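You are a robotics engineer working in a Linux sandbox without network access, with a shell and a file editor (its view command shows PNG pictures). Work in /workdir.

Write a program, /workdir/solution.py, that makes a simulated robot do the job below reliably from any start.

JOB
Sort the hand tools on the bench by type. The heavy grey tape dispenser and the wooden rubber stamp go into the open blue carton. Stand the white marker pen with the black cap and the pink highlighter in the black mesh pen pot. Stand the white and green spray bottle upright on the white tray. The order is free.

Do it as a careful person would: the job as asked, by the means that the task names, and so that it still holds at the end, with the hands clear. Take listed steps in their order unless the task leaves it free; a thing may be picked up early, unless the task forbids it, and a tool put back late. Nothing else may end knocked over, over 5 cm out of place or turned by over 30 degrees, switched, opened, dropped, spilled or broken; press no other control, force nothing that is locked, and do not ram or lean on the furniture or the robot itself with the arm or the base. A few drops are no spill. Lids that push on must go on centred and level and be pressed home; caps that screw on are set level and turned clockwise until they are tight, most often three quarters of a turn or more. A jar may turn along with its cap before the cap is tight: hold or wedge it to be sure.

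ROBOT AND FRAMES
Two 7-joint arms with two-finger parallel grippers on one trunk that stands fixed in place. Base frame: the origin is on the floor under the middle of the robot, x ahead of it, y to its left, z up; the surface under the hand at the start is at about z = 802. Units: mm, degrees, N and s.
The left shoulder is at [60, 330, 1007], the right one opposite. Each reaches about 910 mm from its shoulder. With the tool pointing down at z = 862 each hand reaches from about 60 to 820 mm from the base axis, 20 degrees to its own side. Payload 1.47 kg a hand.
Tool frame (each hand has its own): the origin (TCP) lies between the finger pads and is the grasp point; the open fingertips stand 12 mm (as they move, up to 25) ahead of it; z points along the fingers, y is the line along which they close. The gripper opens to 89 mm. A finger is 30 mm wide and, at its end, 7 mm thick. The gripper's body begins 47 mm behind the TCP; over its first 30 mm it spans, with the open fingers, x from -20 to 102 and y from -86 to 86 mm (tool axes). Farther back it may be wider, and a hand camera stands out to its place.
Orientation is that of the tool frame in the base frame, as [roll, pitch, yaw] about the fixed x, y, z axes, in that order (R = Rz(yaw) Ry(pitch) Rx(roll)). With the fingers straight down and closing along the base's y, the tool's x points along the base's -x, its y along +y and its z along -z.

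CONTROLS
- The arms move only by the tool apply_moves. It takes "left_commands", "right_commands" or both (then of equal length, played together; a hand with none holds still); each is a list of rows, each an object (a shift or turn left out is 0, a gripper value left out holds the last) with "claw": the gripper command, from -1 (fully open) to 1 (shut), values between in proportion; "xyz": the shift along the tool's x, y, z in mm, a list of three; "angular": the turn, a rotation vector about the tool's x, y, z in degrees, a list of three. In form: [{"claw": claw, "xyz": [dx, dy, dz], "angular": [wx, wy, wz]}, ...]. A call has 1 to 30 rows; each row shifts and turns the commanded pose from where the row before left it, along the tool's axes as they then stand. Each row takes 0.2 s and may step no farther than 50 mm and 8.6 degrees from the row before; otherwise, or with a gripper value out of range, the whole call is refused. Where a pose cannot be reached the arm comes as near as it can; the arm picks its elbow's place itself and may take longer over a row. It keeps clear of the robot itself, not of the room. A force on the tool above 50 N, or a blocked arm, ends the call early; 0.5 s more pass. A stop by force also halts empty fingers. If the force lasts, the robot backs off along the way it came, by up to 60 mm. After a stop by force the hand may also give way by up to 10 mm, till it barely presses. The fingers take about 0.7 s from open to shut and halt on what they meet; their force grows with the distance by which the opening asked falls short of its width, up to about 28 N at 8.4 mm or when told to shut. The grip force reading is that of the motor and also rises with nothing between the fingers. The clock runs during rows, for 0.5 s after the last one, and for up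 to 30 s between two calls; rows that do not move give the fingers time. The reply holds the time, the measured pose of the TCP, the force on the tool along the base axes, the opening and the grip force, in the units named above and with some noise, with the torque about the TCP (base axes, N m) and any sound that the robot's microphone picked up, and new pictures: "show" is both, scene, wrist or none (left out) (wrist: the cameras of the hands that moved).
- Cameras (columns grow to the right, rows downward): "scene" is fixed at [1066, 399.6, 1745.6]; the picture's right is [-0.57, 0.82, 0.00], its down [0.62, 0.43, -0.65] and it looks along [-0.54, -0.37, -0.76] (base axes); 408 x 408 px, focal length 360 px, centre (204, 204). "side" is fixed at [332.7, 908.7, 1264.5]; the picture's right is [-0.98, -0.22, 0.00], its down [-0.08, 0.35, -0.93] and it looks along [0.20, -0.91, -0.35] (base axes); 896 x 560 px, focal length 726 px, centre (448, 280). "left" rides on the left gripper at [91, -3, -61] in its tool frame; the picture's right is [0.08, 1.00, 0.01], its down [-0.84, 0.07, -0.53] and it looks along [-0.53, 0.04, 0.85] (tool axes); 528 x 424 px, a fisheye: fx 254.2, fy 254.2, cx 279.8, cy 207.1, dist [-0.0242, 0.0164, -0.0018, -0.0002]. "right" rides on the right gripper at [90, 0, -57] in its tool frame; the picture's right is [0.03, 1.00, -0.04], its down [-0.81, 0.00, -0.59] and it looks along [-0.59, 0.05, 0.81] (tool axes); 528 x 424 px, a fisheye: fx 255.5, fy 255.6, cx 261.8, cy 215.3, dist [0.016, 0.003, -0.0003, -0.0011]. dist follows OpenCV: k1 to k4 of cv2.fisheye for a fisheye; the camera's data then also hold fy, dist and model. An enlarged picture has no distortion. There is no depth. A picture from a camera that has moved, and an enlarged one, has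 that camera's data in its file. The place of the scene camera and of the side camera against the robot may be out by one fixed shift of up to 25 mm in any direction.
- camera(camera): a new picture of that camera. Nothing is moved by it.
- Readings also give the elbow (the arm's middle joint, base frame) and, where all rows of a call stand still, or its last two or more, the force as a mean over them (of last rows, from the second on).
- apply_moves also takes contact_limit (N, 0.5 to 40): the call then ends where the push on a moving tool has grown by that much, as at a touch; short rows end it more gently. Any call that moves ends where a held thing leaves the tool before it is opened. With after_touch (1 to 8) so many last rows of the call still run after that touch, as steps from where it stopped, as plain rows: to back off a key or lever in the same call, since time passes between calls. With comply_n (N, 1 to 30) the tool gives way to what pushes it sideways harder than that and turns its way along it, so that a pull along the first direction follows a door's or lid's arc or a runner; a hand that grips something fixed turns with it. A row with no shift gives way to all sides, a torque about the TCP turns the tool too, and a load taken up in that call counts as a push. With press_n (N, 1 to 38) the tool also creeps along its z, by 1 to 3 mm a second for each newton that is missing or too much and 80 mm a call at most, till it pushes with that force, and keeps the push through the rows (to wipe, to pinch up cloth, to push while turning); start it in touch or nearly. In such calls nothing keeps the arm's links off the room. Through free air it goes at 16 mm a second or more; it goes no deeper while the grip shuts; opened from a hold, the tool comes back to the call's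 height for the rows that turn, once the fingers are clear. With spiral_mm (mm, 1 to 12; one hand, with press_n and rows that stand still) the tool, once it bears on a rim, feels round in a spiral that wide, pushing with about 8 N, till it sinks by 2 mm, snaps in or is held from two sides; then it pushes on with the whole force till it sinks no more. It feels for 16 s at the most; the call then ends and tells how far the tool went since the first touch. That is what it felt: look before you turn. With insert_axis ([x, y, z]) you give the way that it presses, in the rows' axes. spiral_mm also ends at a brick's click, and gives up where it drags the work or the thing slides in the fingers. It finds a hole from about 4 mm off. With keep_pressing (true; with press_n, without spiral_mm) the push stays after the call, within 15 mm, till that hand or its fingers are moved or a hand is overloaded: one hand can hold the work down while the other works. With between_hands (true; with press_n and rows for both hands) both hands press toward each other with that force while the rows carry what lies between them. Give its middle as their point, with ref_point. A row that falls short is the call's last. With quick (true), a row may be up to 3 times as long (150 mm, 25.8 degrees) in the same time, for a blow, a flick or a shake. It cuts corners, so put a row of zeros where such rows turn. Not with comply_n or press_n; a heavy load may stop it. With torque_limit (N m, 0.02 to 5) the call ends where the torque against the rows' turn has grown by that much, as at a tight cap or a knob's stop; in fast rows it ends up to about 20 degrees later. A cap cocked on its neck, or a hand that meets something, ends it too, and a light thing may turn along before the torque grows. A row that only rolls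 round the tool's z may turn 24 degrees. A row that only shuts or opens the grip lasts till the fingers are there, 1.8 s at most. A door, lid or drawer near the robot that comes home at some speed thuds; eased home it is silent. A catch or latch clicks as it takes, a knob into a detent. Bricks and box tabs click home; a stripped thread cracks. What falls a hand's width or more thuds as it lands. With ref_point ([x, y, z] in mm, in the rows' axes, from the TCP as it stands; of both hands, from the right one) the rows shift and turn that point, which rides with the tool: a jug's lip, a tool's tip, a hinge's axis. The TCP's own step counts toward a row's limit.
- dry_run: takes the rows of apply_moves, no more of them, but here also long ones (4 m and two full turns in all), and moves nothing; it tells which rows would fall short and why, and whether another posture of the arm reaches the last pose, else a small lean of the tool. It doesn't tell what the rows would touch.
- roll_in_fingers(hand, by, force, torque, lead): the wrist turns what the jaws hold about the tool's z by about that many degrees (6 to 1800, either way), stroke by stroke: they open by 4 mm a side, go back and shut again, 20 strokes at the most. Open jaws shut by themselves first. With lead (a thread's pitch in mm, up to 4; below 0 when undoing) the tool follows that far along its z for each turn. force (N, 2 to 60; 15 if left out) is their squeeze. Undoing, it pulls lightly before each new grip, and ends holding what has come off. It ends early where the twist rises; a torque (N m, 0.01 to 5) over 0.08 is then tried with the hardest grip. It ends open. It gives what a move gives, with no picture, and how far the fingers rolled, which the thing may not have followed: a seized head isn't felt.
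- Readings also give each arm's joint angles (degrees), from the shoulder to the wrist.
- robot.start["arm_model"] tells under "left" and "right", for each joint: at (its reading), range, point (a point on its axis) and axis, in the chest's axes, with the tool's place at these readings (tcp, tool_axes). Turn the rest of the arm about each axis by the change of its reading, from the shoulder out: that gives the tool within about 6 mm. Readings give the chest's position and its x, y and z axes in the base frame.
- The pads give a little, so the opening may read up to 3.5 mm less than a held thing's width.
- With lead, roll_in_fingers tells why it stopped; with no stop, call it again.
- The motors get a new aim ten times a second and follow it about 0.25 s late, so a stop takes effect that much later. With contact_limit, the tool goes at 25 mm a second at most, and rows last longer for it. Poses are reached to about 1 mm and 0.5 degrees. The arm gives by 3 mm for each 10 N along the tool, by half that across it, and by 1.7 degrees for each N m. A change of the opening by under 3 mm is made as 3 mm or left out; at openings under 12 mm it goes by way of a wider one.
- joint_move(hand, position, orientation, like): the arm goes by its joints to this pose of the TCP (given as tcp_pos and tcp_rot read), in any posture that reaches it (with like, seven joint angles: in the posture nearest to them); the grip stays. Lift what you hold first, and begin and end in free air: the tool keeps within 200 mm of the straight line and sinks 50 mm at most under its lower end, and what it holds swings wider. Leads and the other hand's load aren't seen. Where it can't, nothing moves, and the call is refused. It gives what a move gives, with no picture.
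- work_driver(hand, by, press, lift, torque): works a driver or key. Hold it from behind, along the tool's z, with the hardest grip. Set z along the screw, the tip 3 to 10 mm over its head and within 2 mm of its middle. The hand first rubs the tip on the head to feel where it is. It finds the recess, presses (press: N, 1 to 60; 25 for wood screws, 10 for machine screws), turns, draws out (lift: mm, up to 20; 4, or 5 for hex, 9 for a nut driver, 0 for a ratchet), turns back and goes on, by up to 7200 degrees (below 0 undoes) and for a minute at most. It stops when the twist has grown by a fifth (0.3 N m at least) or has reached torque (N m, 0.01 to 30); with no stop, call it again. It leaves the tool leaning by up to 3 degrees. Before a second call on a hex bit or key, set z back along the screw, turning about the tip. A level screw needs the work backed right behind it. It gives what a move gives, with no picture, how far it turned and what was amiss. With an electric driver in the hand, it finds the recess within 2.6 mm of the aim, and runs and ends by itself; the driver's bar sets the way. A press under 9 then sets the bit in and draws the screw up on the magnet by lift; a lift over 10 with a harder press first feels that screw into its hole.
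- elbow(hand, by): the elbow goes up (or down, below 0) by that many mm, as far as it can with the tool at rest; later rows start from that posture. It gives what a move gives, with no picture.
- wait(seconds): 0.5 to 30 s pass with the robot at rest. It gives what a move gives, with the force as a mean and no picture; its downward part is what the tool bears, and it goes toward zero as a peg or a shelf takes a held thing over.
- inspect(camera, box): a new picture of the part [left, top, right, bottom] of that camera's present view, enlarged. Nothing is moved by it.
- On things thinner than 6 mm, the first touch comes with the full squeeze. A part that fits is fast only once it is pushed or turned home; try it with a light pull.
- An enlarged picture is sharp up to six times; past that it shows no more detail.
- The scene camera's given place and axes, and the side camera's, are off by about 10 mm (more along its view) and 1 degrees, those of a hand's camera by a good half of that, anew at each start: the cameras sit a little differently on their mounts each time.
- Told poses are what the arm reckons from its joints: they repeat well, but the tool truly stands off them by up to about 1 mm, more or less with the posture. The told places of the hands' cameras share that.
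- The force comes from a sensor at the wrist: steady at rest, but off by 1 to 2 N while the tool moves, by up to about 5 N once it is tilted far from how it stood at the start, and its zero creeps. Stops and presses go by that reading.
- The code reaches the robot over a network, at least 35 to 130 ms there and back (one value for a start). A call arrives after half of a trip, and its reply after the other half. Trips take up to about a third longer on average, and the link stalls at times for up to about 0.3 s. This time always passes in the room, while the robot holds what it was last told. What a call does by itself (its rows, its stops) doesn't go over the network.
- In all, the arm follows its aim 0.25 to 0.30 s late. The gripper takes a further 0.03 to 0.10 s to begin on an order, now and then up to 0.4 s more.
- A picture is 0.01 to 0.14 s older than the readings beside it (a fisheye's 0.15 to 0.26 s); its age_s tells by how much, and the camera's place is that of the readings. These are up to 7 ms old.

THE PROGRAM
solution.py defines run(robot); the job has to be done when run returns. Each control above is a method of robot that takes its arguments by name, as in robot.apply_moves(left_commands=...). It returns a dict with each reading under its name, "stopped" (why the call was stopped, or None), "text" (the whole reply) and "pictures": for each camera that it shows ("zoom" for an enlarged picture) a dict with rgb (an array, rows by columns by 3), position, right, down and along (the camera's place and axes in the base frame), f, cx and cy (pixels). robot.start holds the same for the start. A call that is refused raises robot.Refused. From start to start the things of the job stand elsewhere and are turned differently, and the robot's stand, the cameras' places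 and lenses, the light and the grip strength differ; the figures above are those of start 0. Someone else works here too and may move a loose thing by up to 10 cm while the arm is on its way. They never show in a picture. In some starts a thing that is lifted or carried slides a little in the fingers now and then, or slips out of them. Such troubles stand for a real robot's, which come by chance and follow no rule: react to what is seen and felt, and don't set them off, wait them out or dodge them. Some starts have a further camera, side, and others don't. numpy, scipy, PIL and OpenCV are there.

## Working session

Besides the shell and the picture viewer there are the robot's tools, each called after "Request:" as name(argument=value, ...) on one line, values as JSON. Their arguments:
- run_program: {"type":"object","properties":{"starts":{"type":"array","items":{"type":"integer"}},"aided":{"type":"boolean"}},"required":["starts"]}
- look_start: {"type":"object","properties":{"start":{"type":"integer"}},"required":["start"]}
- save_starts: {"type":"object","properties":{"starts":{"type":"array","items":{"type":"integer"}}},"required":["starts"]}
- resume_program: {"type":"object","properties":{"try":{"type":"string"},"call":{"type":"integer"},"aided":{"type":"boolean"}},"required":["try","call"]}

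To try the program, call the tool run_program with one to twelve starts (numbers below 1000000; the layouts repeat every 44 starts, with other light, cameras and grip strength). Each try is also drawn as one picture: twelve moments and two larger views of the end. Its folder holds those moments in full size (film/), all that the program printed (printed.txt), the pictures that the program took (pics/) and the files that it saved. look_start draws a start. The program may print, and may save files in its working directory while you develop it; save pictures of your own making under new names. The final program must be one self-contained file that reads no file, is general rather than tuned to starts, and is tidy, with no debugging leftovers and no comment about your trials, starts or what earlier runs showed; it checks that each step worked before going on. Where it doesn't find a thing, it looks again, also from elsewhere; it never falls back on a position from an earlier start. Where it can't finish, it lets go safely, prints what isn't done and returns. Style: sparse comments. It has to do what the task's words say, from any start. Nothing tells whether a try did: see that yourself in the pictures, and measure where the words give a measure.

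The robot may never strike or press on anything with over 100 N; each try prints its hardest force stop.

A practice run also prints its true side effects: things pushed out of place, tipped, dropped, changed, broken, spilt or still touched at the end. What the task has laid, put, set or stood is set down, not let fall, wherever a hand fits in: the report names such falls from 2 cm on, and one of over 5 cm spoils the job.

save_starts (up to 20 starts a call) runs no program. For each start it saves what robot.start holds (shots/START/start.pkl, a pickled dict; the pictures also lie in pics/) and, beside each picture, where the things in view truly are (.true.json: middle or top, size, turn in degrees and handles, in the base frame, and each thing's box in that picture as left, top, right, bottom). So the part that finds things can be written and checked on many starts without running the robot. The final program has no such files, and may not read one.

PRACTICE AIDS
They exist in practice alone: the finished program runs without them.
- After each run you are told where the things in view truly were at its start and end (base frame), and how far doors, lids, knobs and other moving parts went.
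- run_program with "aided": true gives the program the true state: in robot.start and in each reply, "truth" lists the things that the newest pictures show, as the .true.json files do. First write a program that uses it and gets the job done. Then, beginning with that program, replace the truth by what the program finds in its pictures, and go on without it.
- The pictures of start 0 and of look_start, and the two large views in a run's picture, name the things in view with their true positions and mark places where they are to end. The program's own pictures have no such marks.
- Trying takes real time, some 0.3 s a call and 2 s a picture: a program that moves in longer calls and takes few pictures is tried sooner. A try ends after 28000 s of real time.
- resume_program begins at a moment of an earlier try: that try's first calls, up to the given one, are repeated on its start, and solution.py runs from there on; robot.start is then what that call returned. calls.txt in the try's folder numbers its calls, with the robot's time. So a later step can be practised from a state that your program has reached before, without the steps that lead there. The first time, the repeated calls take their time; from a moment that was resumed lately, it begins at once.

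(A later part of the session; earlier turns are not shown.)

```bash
    """Per colour: the outline points in plain view, their outward normals and lengths."""
    eye = carry(inv(frame), view.eye[None])[0]
    for colour in sorted({part.colour for part in thing.parts if part.colour}):
        pieces = [part.outline(eye) for part in thing.parts if part.colour == colour]
        points, normals, lengths = map(np.concatenate, zip(*pieces))
        nearly = 1 - 2.5 / norm(points - eye, axis=1)
        keep = np.ones(len(points), bool)
        for part in thing.parts:
            keep &= part.crossing(eye, points - 0.3 * normals) > nearly - 0.02 * (part.colour == colour)
            if part.colour == colour:
                keep &= np.isinf(part.crossing(eye, points + 1.5 * normals))
        points, normals = carry(frame, points), normals @ frame[:3, :3].T
        keep &= view.pixels(points + 3 * normals)[1] & view.pixels(points - 3 * normals)[1]
        for other in others:
            back = inv(other.pose)
            for part in other.parts:
                keep[keep] = part.crossing(carry(back, view.eye[None])[0], carry(back, points[keep])) > nearly[keep]
        if keep.any():
            yield colour, points[keep], normals[keep], lengths[keep]


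def find_edges(view, colour, points, normals, window):
    """For each outline point: how far out the picture's edge lies (mm), and how clear it is."""
    spots = view.project(points)
    across = view.project(points + normals) - spots
    step = max(0.5, 0.8 / np.median(norm(across, axis=1)))
    reach = int(2 * window / step) + 5
    offsets = np.arange(-reach, reach + 1) * step
    where = (spots[:, None] + offsets[:, None] * across[:, None]).astype(np.float32)
    tones = cv2.remap(view.tones, where, None, cv2.INTER_LINEAR, borderMode=cv2.BORDER_REPLICATE)
    member = COLOURS[colour](*np.moveaxis(tones, -1, 0))
    tones = np.exp(tones[..., :1]) * np.dstack([np.ones_like(member), tones[..., 1:]])
    contrast = norm(tones[:, 3:-1] - tones[:, 1:-3], axis=2)
    inside, outside = member[:, :-4], member[:, 4:]
    clarity = contrast / (contrast + 0.08) * (0.25 + 0.75 * inside) * (1 - 0.4 * outside)
    peak = (contrast[:, 1:-1] >= contrast[:, :-2]) & (contrast[:, 1:-1] >= contrast[:, 2:])
    clarity, offsets = clarity[:, 1:-1] * peak, offsets[3:-3]
    rows, best = np.arange(len(points)), (clarity * np.exp(-0.5 * (offsets / (window + step)) ** 2)).argmax(1)
    before, here, after = (contrast[rows, best + k] for k in range(3))
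    fraction = (0.5 * (after - before) / (2 * here - before - after + 1e-6)).clip(-0.5, 0.5)
    return offsets[best] + step * fraction, clarity[rows, best], step


def fit(thing, frame, views, others, spread=ON_SURFACE, pivot=None, windows=(8, 5, 3, 2, 1.5)):
    """Slide a thing's outline onto the edges in the views; returns the pose and its support, 0 to 1."""
    pivot = pose(position=thing.centre(frame)) if pivot is None else pivot
    spread, local, x, support = np.array(spread, float), inv(pivot) @ frame, np.zeros(6), 0
    blockers = [[other for other in others if other.opaque and in_line(view.eye, thing, frame, other)] for view in views]
    for window in windows:
        rows = []
        for view, near in zip(views, blockers):
            for colour, points, normals, lengths in visible_outline(thing, frame, view, near):
                offsets, clarity, step = find_edges(view, colour, points, normals, window)
                normals = normals @ pivot[:3, :3]
                slopes = np.c_[normals, np.radians(np.cross(carry(inv(pivot), points), normals))] * spread
                noise = 0.4 + 0.3 * step + 0.001 * norm(points - view.eye, axis=1)
                rows.append(np.c_[slopes, offsets, clarity, lengths * (0.3 if colour == "pale" else 1), noise])
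        if not rows:
            return frame, 0
        rows = np.vstack(rows)
        slopes, (offsets, clarity, lengths, noise), change = rows[:, :6], rows[:, 6:].T, np.zeros(6)
        for tolerance in (window, 0.7 * window, 0.5 * window, 0.4 * window):
            miss = (offsets - slopes @ change) / (tolerance + noise)
            weight = clarity ** 2 * lengths / 5 / noise ** 2 / (1 + miss ** 2) ** 2
            change = np.linalg.solve(slopes.T * weight @ slopes + np.eye(6), slopes.T @ (weight * offsets) - x)
        x += change
        frame = pivot @ pose(position=(x * spread)[:3]) @ rotate((x * spread)[3:]) @ local
        close = abs(offsets - slopes @ change) < 1.5 * noise + 0.015 * thing.radius
        support = lengths @ (close * ramp(clarity, 0.15, 0.4)) / (lengths.sum() + 20)
    return frame, support


def in_line(eye, thing, frame, other):
    sight = thing.centre(frame) - eye
    share = np.clip((other.centre() - eye) @ sight / (sight @ sight), 0, 1)
    return norm(eye + share * sight - other.centre()) < other.radius + share * thing.radius


def best_fit(thing, frames, views, others, spread=ON_SURFACE, pivot=None):
    """The best of the fits that begin at these poses, and its score."""
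    best, top = None, 0
    for frame in frames:
        frame, support = fit(thing, frame, views, others, spread, pivot)
        score = support * probe_score(thing, frame[None], views)[0]
        if score > top:
            best, top = frame, score
    return best, top


E
cat > d_arm.py <<'E'
# ---------------------------------------------------------------- the arms

FULL_OPENING = 89
WRIST_BACK, WRIST_ASIDE, ARM_SPAN = 247, 76, 640


class Setback(Exception):
    """A step did not work out."""


def fingertip(opening):
    """How far the fingertips stand ahead of the TCP."""
    return np.sqrt(55 ** 2 - (opening / 2 - 9) ** 2) - 30


def hand_blocks(opening):
    tip, half = fingertip(opening), opening / 2
    blocks = [Block((-27, 27), (-52, 52), (-100, -47)), Block((-38, 38), (-50, 50), (-190, -95)),
              Block((-60, -30), (-19, 19), (-126, -82)), Block((74, 116), (-19, 19), (-102, -60)),
              Block((35, 80), (-8, 8), (-125, -92))]
    for side in (-1, 1):
        blocks += [Block((-15, 15), (side * half, side * (half + 7)), (tip - 14, tip)),
                   Block((-16, 16), (side * half, side * (half + 13)), (tip - 41, tip - 8)),
                   Block((-15, 15), (side * (half + 2), side * (half + 22)), (tip - 60, tip - 40)),
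                   Block((-15, 15), (side * half, side * (half + 36)), (tip - 72, tip - 52)),
                   Block((-12, 12), (side * (half + 20), side * (55 + 0.38 * opening)), (tip - 95, tip - 64))]
    return blocks


def hand_balls(opening):
    return np.vstack([block.balls(19) for block in hand_blocks(opening)])


def carry_balls(frames, balls):
    centres = carry(frames, balls[:, :3])
    return np.concatenate([centres, np.broadcast_to(balls[:, 3:], centres.shape[:-1] + (1,))], -1)


class Arm:
    """One arm's readings and kinematics."""

    def __init__(self, start, name):
        model = start["arm_model"][name]
        chest = pose(np.array(start["chest axes"]).T, start["chest position"])
        self.name, self.side = name, 1 if name == "left" else -1
        self.zero, self.limits = np.array(model["at"]), np.array(model["range"]).T
        self.points = carry(chest, np.array(model["point"]))
        self.axes = unit(np.array(model["axis"])) @ chest[:3, :3].T
        self.skews = np.array([np.cross(np.eye(3), axis) for axis in self.axes])
        self.flange = chest @ pose(Rotation.from_matrix(np.array(model["tool_axes"]).T).as_matrix(), model["tcp"])
        self.shoulder = self.points[0]
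        self.read(start)
        self.lens = start["pictures"][name]
        self.camera = inv(self.tool) @ camera_pose(self.lens)
        self.correction, self.grey = np.eye(4), None
        self.held = self.hold = None

    def read(self, reply):
        rotation = Rotation.from_euler("xyz", reply[self.name + "_tcp_rot"], degrees=True).as_matrix()
        self.tool = pose(rotation, reply[self.name + "_tcp_pos"])
        self.joints = np.array(reply[self.name + "_joint angles"])
        self.opening = reply[self.name + "_grip_width"]
        self.force = np.array(reply[self.name + "_force"])

    def forward(self, joints):
        """Tool poses, joint points and joint axes for rows of joint angles."""
        angles = np.radians(joints - self.zero)[..., None, None]
        rotation, offset, points, axes = np.tile(np.eye(3), (len(joints), 1, 1)), 0, [], []
        for i, skew in enumerate(self.skews):
            points.append(rotation @ self.points[i] + offset)
            axes.append(rotation @ self.axes[i])
            rotation = rotation @ (np.eye(3) + np.sin(angles[:, i]) * skew + (1 - np.cos(angles[:, i])) * (skew @ skew))
            offset = points[-1] - rotation @ self.points[i]
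        return pose(rotation, offset) @ self.flange, np.stack(points, 1), np.stack(axes, 1)

    def follow(self, joints, paths):
        """Joint angles along paths of tool poses, and each path's strain (inf if it can't be followed)."""
        joints, track, strain = np.broadcast_to(joints, (len(paths), 7)), [], np.zeros(len(paths))
        for goal in paths.swapaxes(0, 1):
            before = joints
            for _ in range(3):
                tool, points, axes = self.forward(joints)
                twist = np.cross(tool[:, :3, :3], goal[:, :3, :3], axis=1).sum(2) / 2
                error = np.c_[origin(goal) - origin(tool), 300 * twist]
                slopes = np.concatenate([np.cross(axes, origin(tool)[:, None] - points), 300 * axes], 2)
                pull = np.linalg.solve(slopes.swapaxes(1, 2) @ slopes + 50 * np.eye(6), error[..., None])
                joints = (joints + np.degrees(slopes @ pull)[..., 0].clip(-25, 25)).clip(*self.limits)
            spare = np.minimum(joints - self.limits[0], self.limits[1] - joints).min(1)
            span = norm(points[:, 4] - self.shoulder, axis=1)
            jump = abs(joints - before).max(1)
            cost = 2 * ramp(spare, 20, 0) + ramp(span, ARM_SPAN - 30, ARM_SPAN) + 2 * ramp(jump, 18, 40)
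            lost = (norm(error, axis=1) > 4) | (spare < 2) | (span > ARM_SPAN + 3) | (jump > 40)
            strain = np.maximum(strain, np.where(lost, np.inf, cost))
            track.append(joints)
        return np.stack(track, 1), strain

    def awkwardness(self, tools):
        """A quick cost of tool poses: inf out of reach, more the farther the hand is twisted."""
        forward = tools[..., :3, 2]
        reach = origin(tools) - WRIST_BACK * forward - self.shoulder
        along = (reach * forward).sum(-1)
        span = np.hypot(along, norm(reach - along[..., None] * forward, axis=-1) - WRIST_ASIDE)
        twist = (1 - (unit(np.cross(reach, Z)) * tools[..., :3, 1]).sum(-1)) / 2
        return np.where((span > ARM_SPAN) | (span < 190), np.inf, twist ** 2 + ramp(span, ARM_SPAN - 40, ARM_SPAN))

    def link_balls(self, joints):
        _, points, axes = self.forward(joints.reshape(-1, 7))
        shoulder, elbow, wrist, knuckle = (points[:, i] for i in (0, 3, 4, 6))
        forearm = axes[:, 4] * ((elbow - wrist) * axes[:, 4]).sum(1, keepdims=True)
        balls = [(knuckle + k * axes[:, 6], 46) for k in (-30, 30)]
        balls += [(wrist + k * axes[:, 5], 52) for k in (-40, 40)]
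        balls += [(wrist + k * forearm, 62) for k in (0.2, 0.4, 0.6, 0.8)]
        balls += [(shoulder + k * (elbow - shoulder), 85) for k in (0, 0.35, 0.7, 1)]
        balls += [(shoulder - k * Z, 70) for k in (100, 200)]
        balls = np.stack([np.c_[centre, np.full(len(centre), radius)] for centre, radius in balls], 1)
        return balls.reshape(joints.shape[:-1] + balls.shape[1:])

    def perch(self, target=None):
        """A pose high and to the side, with the camera turned toward the target."""
        position = np.array([330, 420 * self.side, 1320])
        sight = (np.array([650, 200 * self.side, BENCH_HEIGHT]) if target is None else target) - position
        lean = np.degrees(np.arctan2(norm(sight[:2]), -sight[2]))
        return tool_pose(position, np.clip(heading(sight + 150 * X), -50, 50), np.clip(lean + 22, 35, 65))

    def rows(self, waypoints, stride, swing=8.0, gentle=False):
        """Rows for apply_moves that lead from the present pose through the waypoints."""
        frames = [self.tool]
        for goal in waypoints:
            distance, angle = apart(frames[-1], goal)
            if distance > 0.2 or angle > 0.2:
                count = int(np.ceil(max(distance / stride, angle / swing) * (1.5 if gentle else 1)))
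                share = np.arange(1, count + 1) / count
                frames += list(blend(frames[-1], goal, share ** 2 * (3 - 2 * share) if gentle else share))
        steps = [inv(a) @ b for a, b in zip(frames, frames[1:])]
        return [{"xyz": origin(step).tolist(), "angular": rotation_vector(step).tolist()} for step in steps]


E
cat > ../t1.py <<'E'
import pickle,time,sys
for f in 'a_geometry b_shapes c_vision d_arm'.split(): exec(open(f'src/{f}.py').read())
from c1 import mont
np.set_printoptions(precision=1,suppress=True,linewidth=200)
NM={'carton':'display carton','tray':'weighing tray'}
def draw(v,things):
    im=cv2.resize(v.rgb,None,fx=2,fy=2,interpolation=cv2.INTER_CUBIC)
    for t in things:
        if t.pose is None: continue
        if not t.parts:
            for c,P in t.probes:
                for u in v.project(carry(t.pose,P)).clip(-9999,9999): cv2.circle(im,tuple((u*2+1).astype(int)),4,(255,0,255) if c[0]=='-' else (0,255,0),-1)
        for c,P,N,L in visible_outline(t,t.pose,v,[o for o in things if o is not t and o.pose is not None and o.opaque]):
            for u in v.project(P): cv2.circle(im,tuple((u*2+1).astype(int)),1,(255,255,0),-1)
    m=cv2.resize(v.clear,None,fx=2,fy=2)==0; im[m,0]=im[m,0]//2+70
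    return im
if __name__=='__main__':
  ims=[]
  for s in (10,9,25,24,14,33):
    V,T,S=pickle.load(open(f'../runs/006_start{s}/d.pkl','rb')); arms={h:Arm(S,h) for h in('left','right')}; views=[]; t0=time.time()
    for v in V[:8]:
        for a in arms.values(): a.read(v['read'])
        views.append(View(v,v['hand'],[carry(a.tool,b.centre+(b.corners-b.centre)*(1+2/b.half)) for a in arms.values() for b in hand_blocks(a.opening)[:(2 if a.name==v['hand'] else 5)]+hand_blocks(a.opening)[5:]],np.vstack([a.link_balls(a.joints) for a in arms.values()])))
    C=calibrate(views)
    for v in views: v.mount(C[v.hand])
    for h in arms:
        g=bench_grey([v for v in views if v.hand==h],lattice(range(400,1000,20),range(-600,700,20),800))
        for v in views:
            if v.hand==h: v.balance(g)
    things=catalogue(); z=800; print(s,round(time.time()-t0,1))
    for t in things:
        t0=time.time(); spots=lattice(np.arange(50,1300,t.step),np.arange(-900,1300,t.step),z)
        if things[0].pose is not None: spots=spots[BENCH_FROM_SHELF.distance(carry(inv(things[0].pose),spots))<25]
        yaws=np.arange(0,360,6.) if t.parts else np.arange(-60,60,1.5)
        if t.name=='pen pot': yaws=np.zeros(1)
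        G=guesses(t,views,spots,t.rests[0],yaws); B=best_guesses(t,G,views,4)
        if not B: print('  none',t.name); continue
        if not t.parts: t.pose=B[0]; print('  ',t.name,origin(t.pose),round(heading(t.pose[:3,0]),1),round(probe_score(t,t.pose[None],views)[0],2),len(G),round(time.time()-t0,1),origin(inv(things[0].pose)@t.pose)); continue
        oth=[o for o in things if o.pose is not None and o.parts]
        R=sorted([best_fit(t,[b],views,oth,ANY_HEIGHT) for b in B],key=lambda r:-r[1]); t.pose=R[0][0]; tt=T[NM.get(t.name,t.name)]
        if t.name=='carton': z=t.foot()
        print('  ',t.name,t.centre()-tt.get('centre',tt.get('top')),round((heading(t.pose[:3,0])-tt['yaw']+90)%360-90,1),[(round(float(r[1]),2),int(norm(t.centre(r[0])-t.centre()))) for r in R if r[1]],len(G),round(time.time()-t0,1))
    if s==25: ims+=[draw(views[i],things) for i in (4,5)]
  cv2.imwrite('a.png',mont(ims,2))
E
cd ..; python3 t1.py
```

```text
10 1.2
   shelf [ 974. -216.  800.] 6.0 0.76 106560 2.0 [0. 0. 0.]
   basket [976.2 758.2 800. ] 10.5 0.75 56320 0.5 [104.  968.7   0. ]
   carton [1.1 1.6 1.3] 0.0 [(0.84, 0), (0.84, 1), (0.84, 1), (0.84, 1)] 43020 0.7
   tray [-1.5 -0.9 14.6] 0.4 [(0.87, 0), (0.87, 0), (0.86, 0), (0.86, 0)] 65640 0.9
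   pen pot [0.  0.2 1.8] 182.9 [(0.7, 0), (0.15, 722), (0.12, 712), (0.11, 756)] 7243 0.3
   spray bottle [ 0.1 -0.8  0.9] 0.1 [(0.75, 0), (0.75, 0)] 17400 0.3
   tape dispenser [-0.6  1.3  1.2] -0.3 [(0.79, 0), (0.79, 0), (0.79, 0)] 7740 0.2
   rubber stamp [ 1.  -0.4  2. ] 180.7 [(0.77, 0), (0.77, 0), (0.77, 0), (0.77, 0)] 77100 0.9
   highlighter [-3.2  0.2  3.6] -0.7 [(0.79, 0), (0.45, 7), (0.18, 528), (0.09, 492)] 37980 0.4
   marker pen [ 1.3 -0.8  1.9] 0.0 [(0.66, 0), (0.66, 0), (0.19, 762)] 458340 2.4
9 1.1
   shelf [ 914. -132.  800.] 4.5 0.66 86160 1.4 [-0.  0.  0.]
   basket [849.  738.5 800. ] 3.0 0.76 59520 0.6 [  3.5 872.9   0. ]
   carton [-0.4  0.5  0.8] -0.2 [(0.88, 0), (0.88, 0), (0.88, 0), (0.88, 0)] 34980 0.7
   tray [-4.8 -0.5 14.2] -0.4 [(0.93, 0), (0.93, 0), (0.93, 0), (0.93, 0)] 68400 0.9
   pen pot [-0.1  0.5  1.2] 71.9 [(0.48, 0), (0.13, 544), (0.13, 925), (0.12, 559)] 7636 0.3
   spray bottle [-0.3 -0.4 -1.3] 0.1 [(0.59, 0), (0.59, 0)] 13260 0.3
   tape dispenser [-0.7  0.9  1.3] -0.3 [(0.8, 0), (0.79, 0)] 9900 0.2
   rubber stamp [ 0.  -0.1  1. ] -0.2 [(0.67, 0), (0.67, 0), (0.66, 0), (0.66, 0)] 85680 0.9
   highlighter [ 0.4  0.7 -2.2] 0.7 [(0.86, 0), (0.66, 8), (0.45, 37), (0.37, 48)] 18240 0.4
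   marker pen [-2.1  0.8  0.6] -0.3 [(0.64, 0), (0.22, 765), (0.19, 769), (0.13, 791)] 476160 2.7
25 0.8
   shelf [986. -36. 800.] 0.0 0.79 148080 2.3 [0. 0. 0.]
   basket [961.6 696.2 800. ] -6.0 0.81 81440 0.8 [-24.4 732.2   0. ]
   carton [-2.5  0.7 -2.1] 180.1 [(0.86, 0), (0.86, 0), (0.86, 0), (0.85, 0)] 35340 0.7
   tray [-7.4  1.6 17. ] -0.1 [(0.6, 0), (0.6, 0), (0.58, 14), (0.58, 14)] 51060 0.7
   pen pot [-2.2  0.4 -0.1] -46.2 [(0.61, 0), (0.14, 616), (0.13, 689), (0.1, 796)] 9801 0.3
   spray bottle [-1.7 -0.5 -1.4] 0.2 [(0.64, 0), (0.63, 0), (0.63, 1)] 15060 0.4
   tape dispenser [-2.4 -0.2  1. ] 0.4 [(0.8, 0), (0.8, 0), (0.35, 9), (0.25, 53)] 7380 0.3
   rubber stamp [-2.4 -0.1  2. ] 180.6 [(0.84, 0), (0.84, 0), (0.84, 0), (0.84, 0)] 69780 0.8
   highlighter [-0.6 -1.  -2.8] -0.2 [(0.79, 0), (0.79, 0), (0.62, 8), (0.39, 39)] 81840 0.6
   marker pen [-1.   1.   0.4] -0.5 [(0.75, 0)] 602640 3.0
24 1.0
   shelf [ 890. -276.  800.] -3.0 0.83 130640 1.9 [ 0. -0.  0.]
   basket [868.1 670.3 800. ] 1.5 0.88 55280 0.5 [-71.4 943.8   0. ]
   carton [ 1.4  0.  -0.5] 180.4 [(0.92, 0), (0.92, 0), (0.91, 0), (0.89, 1)] 35640 0.7
   tray [-0.4 -0.9 13.1] -0.2 [(0.84, 0), (0.84, 0), (0.84, 0), (0.84, 0)] 88440 1.1
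   pen pot [ 2.5 -0.3 -0.4] 261.2 [(0.54, 0), (0.1, 873), (0.1, 850), (0.08, 610)] 7725 0.3
   spray bottle [ 3.1 -2.9 -2.8] -0.1 [(0.69, 0), (0.69, 0), (0.69, 0), (0.15, 30)] 13560 0.4
   tape dispenser [ 0.8 -0.5  0.3] -0.1 [(0.63, 0), (0.63, 0), (0.63, 0), (0.22, 35)] 12960 0.3
   rubber stamp [ 1.8 -0.6 -0.3] -0.4 [(0.76, 0), (0.76, 0), (0.75, 0), (0.75, 0)] 84300 1.1
   highlighter [ 2.5 -0.9  0.2] 0.5 [(0.87, 0), (0.86, 0), (0.74, 9), (0.48, 34)] 23760 0.3
   marker pen [ 1.   0.  -1.7] -0.3 [(0.77, 0), (0.77, 0), (0.18, 797), (0.12, 792)] 489300 2.7
14 0.7
   shelf [974. -96. 800.] -16.5 0.77 108400 1.6 [0. 0. 0.]
   basket [1046.2  606.8  800. ] -9.0 0.81 71920 0.6 [-130.4  694.4    0. ]
   carton [-1.1 -2.5  5.4] 179.4 [(0.89, 0), (0.89, 0), (0.89, 0), (0.21, 41)] 37320 0.7
   tray [-2.7 -2.1 14.4] 179.3 [(0.92, 0), (0.92, 0), (0.92, 0), (0.92, 0)] 48900 0.6
   pen pot [-2.3 -2.5  6.4] 226.0 [(0.74, 0), (0.17, 883), (0.13, 670), (0.13, 616)] 8488 0.2
   spray bottle [-1.4 -1.   0.2] 0.8 [(0.67, 0), (0.66, 0), (0.66, 0), (0.16, 33)] 11640 0.5
   tape dispenser [-1.4 -3.7  6.4] -0.0 [(0.75, 0), (0.75, 0), (0.75, 0), (0.35, 9)] 7500 0.3
   rubber stamp [-1.5 -2.4  5.9] 183.9 [(0.77, 0), (0.77, 0), (0.76, 0), (0.76, 0)] 71160 0.8
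   highlighter [-3.4 -1.5  6.8] -0.5 [(0.89, 0), (0.49, 6), (0.43, 25), (0.43, 44)] 42660 0.4
   marker pen [-3.3 -1.6  7.6] -0.5 [(0.79, 0), (0.79, 0)] 519840 2.7
33 0.9
   shelf [878. 384. 800.] 40.5 0.81 173280 2.8 [-0.  0.  0.]
   basket [1255.5 -262.4  800. ] -39.0 0.72 10960 0.1 [-132.8 -736.6    0. ]
   carton [ 4.   4.9 -5.5] -0.0 [(0.74, 0), (0.74, 0), (0.17, 60), (0.13, 38)] 38640 0.7
   tray [8.4 9.  0.6] 179.2 [(0.76, 0), (0.76, 0), (0.76, 0), (0.76, 0)] 48540 0.7
   pen pot [ 5.7 11.2 -9.2] 241.8 [(0.6, 0), (0.15, 596), (0.14, 894), (0.12, 885)] 4504 0.2
   spray bottle [  4.2   8.2 -11. ] -1.0 [(0.73, 0), (0.73, 0)] 18900 0.3
   tape dispenser [  2.7 -13.8  21.6] 1.2 [(0.75, 0), (0.75, 0), (0.75, 0), (0.34, 10)] 17760 0.3
   rubber stamp [  0.6   8.4 -10.7] 178.9 [(0.74, 0), (0.74, 0), (0.73, 0), (0.73, 0)] 45180 0.5
   highlighter [  4.2  10.9 -12.5] 0.1 [(0.76, 0), (0.62, 11), (0.36, 50), (0.35, 50)] 32220 0.4
   marker pen [ 1.7  6.8 -9.1] -0.6 [(0.77, 0), (0.15, 447), (0.14, 482), (0.13, 369)] 287940 1.6
```

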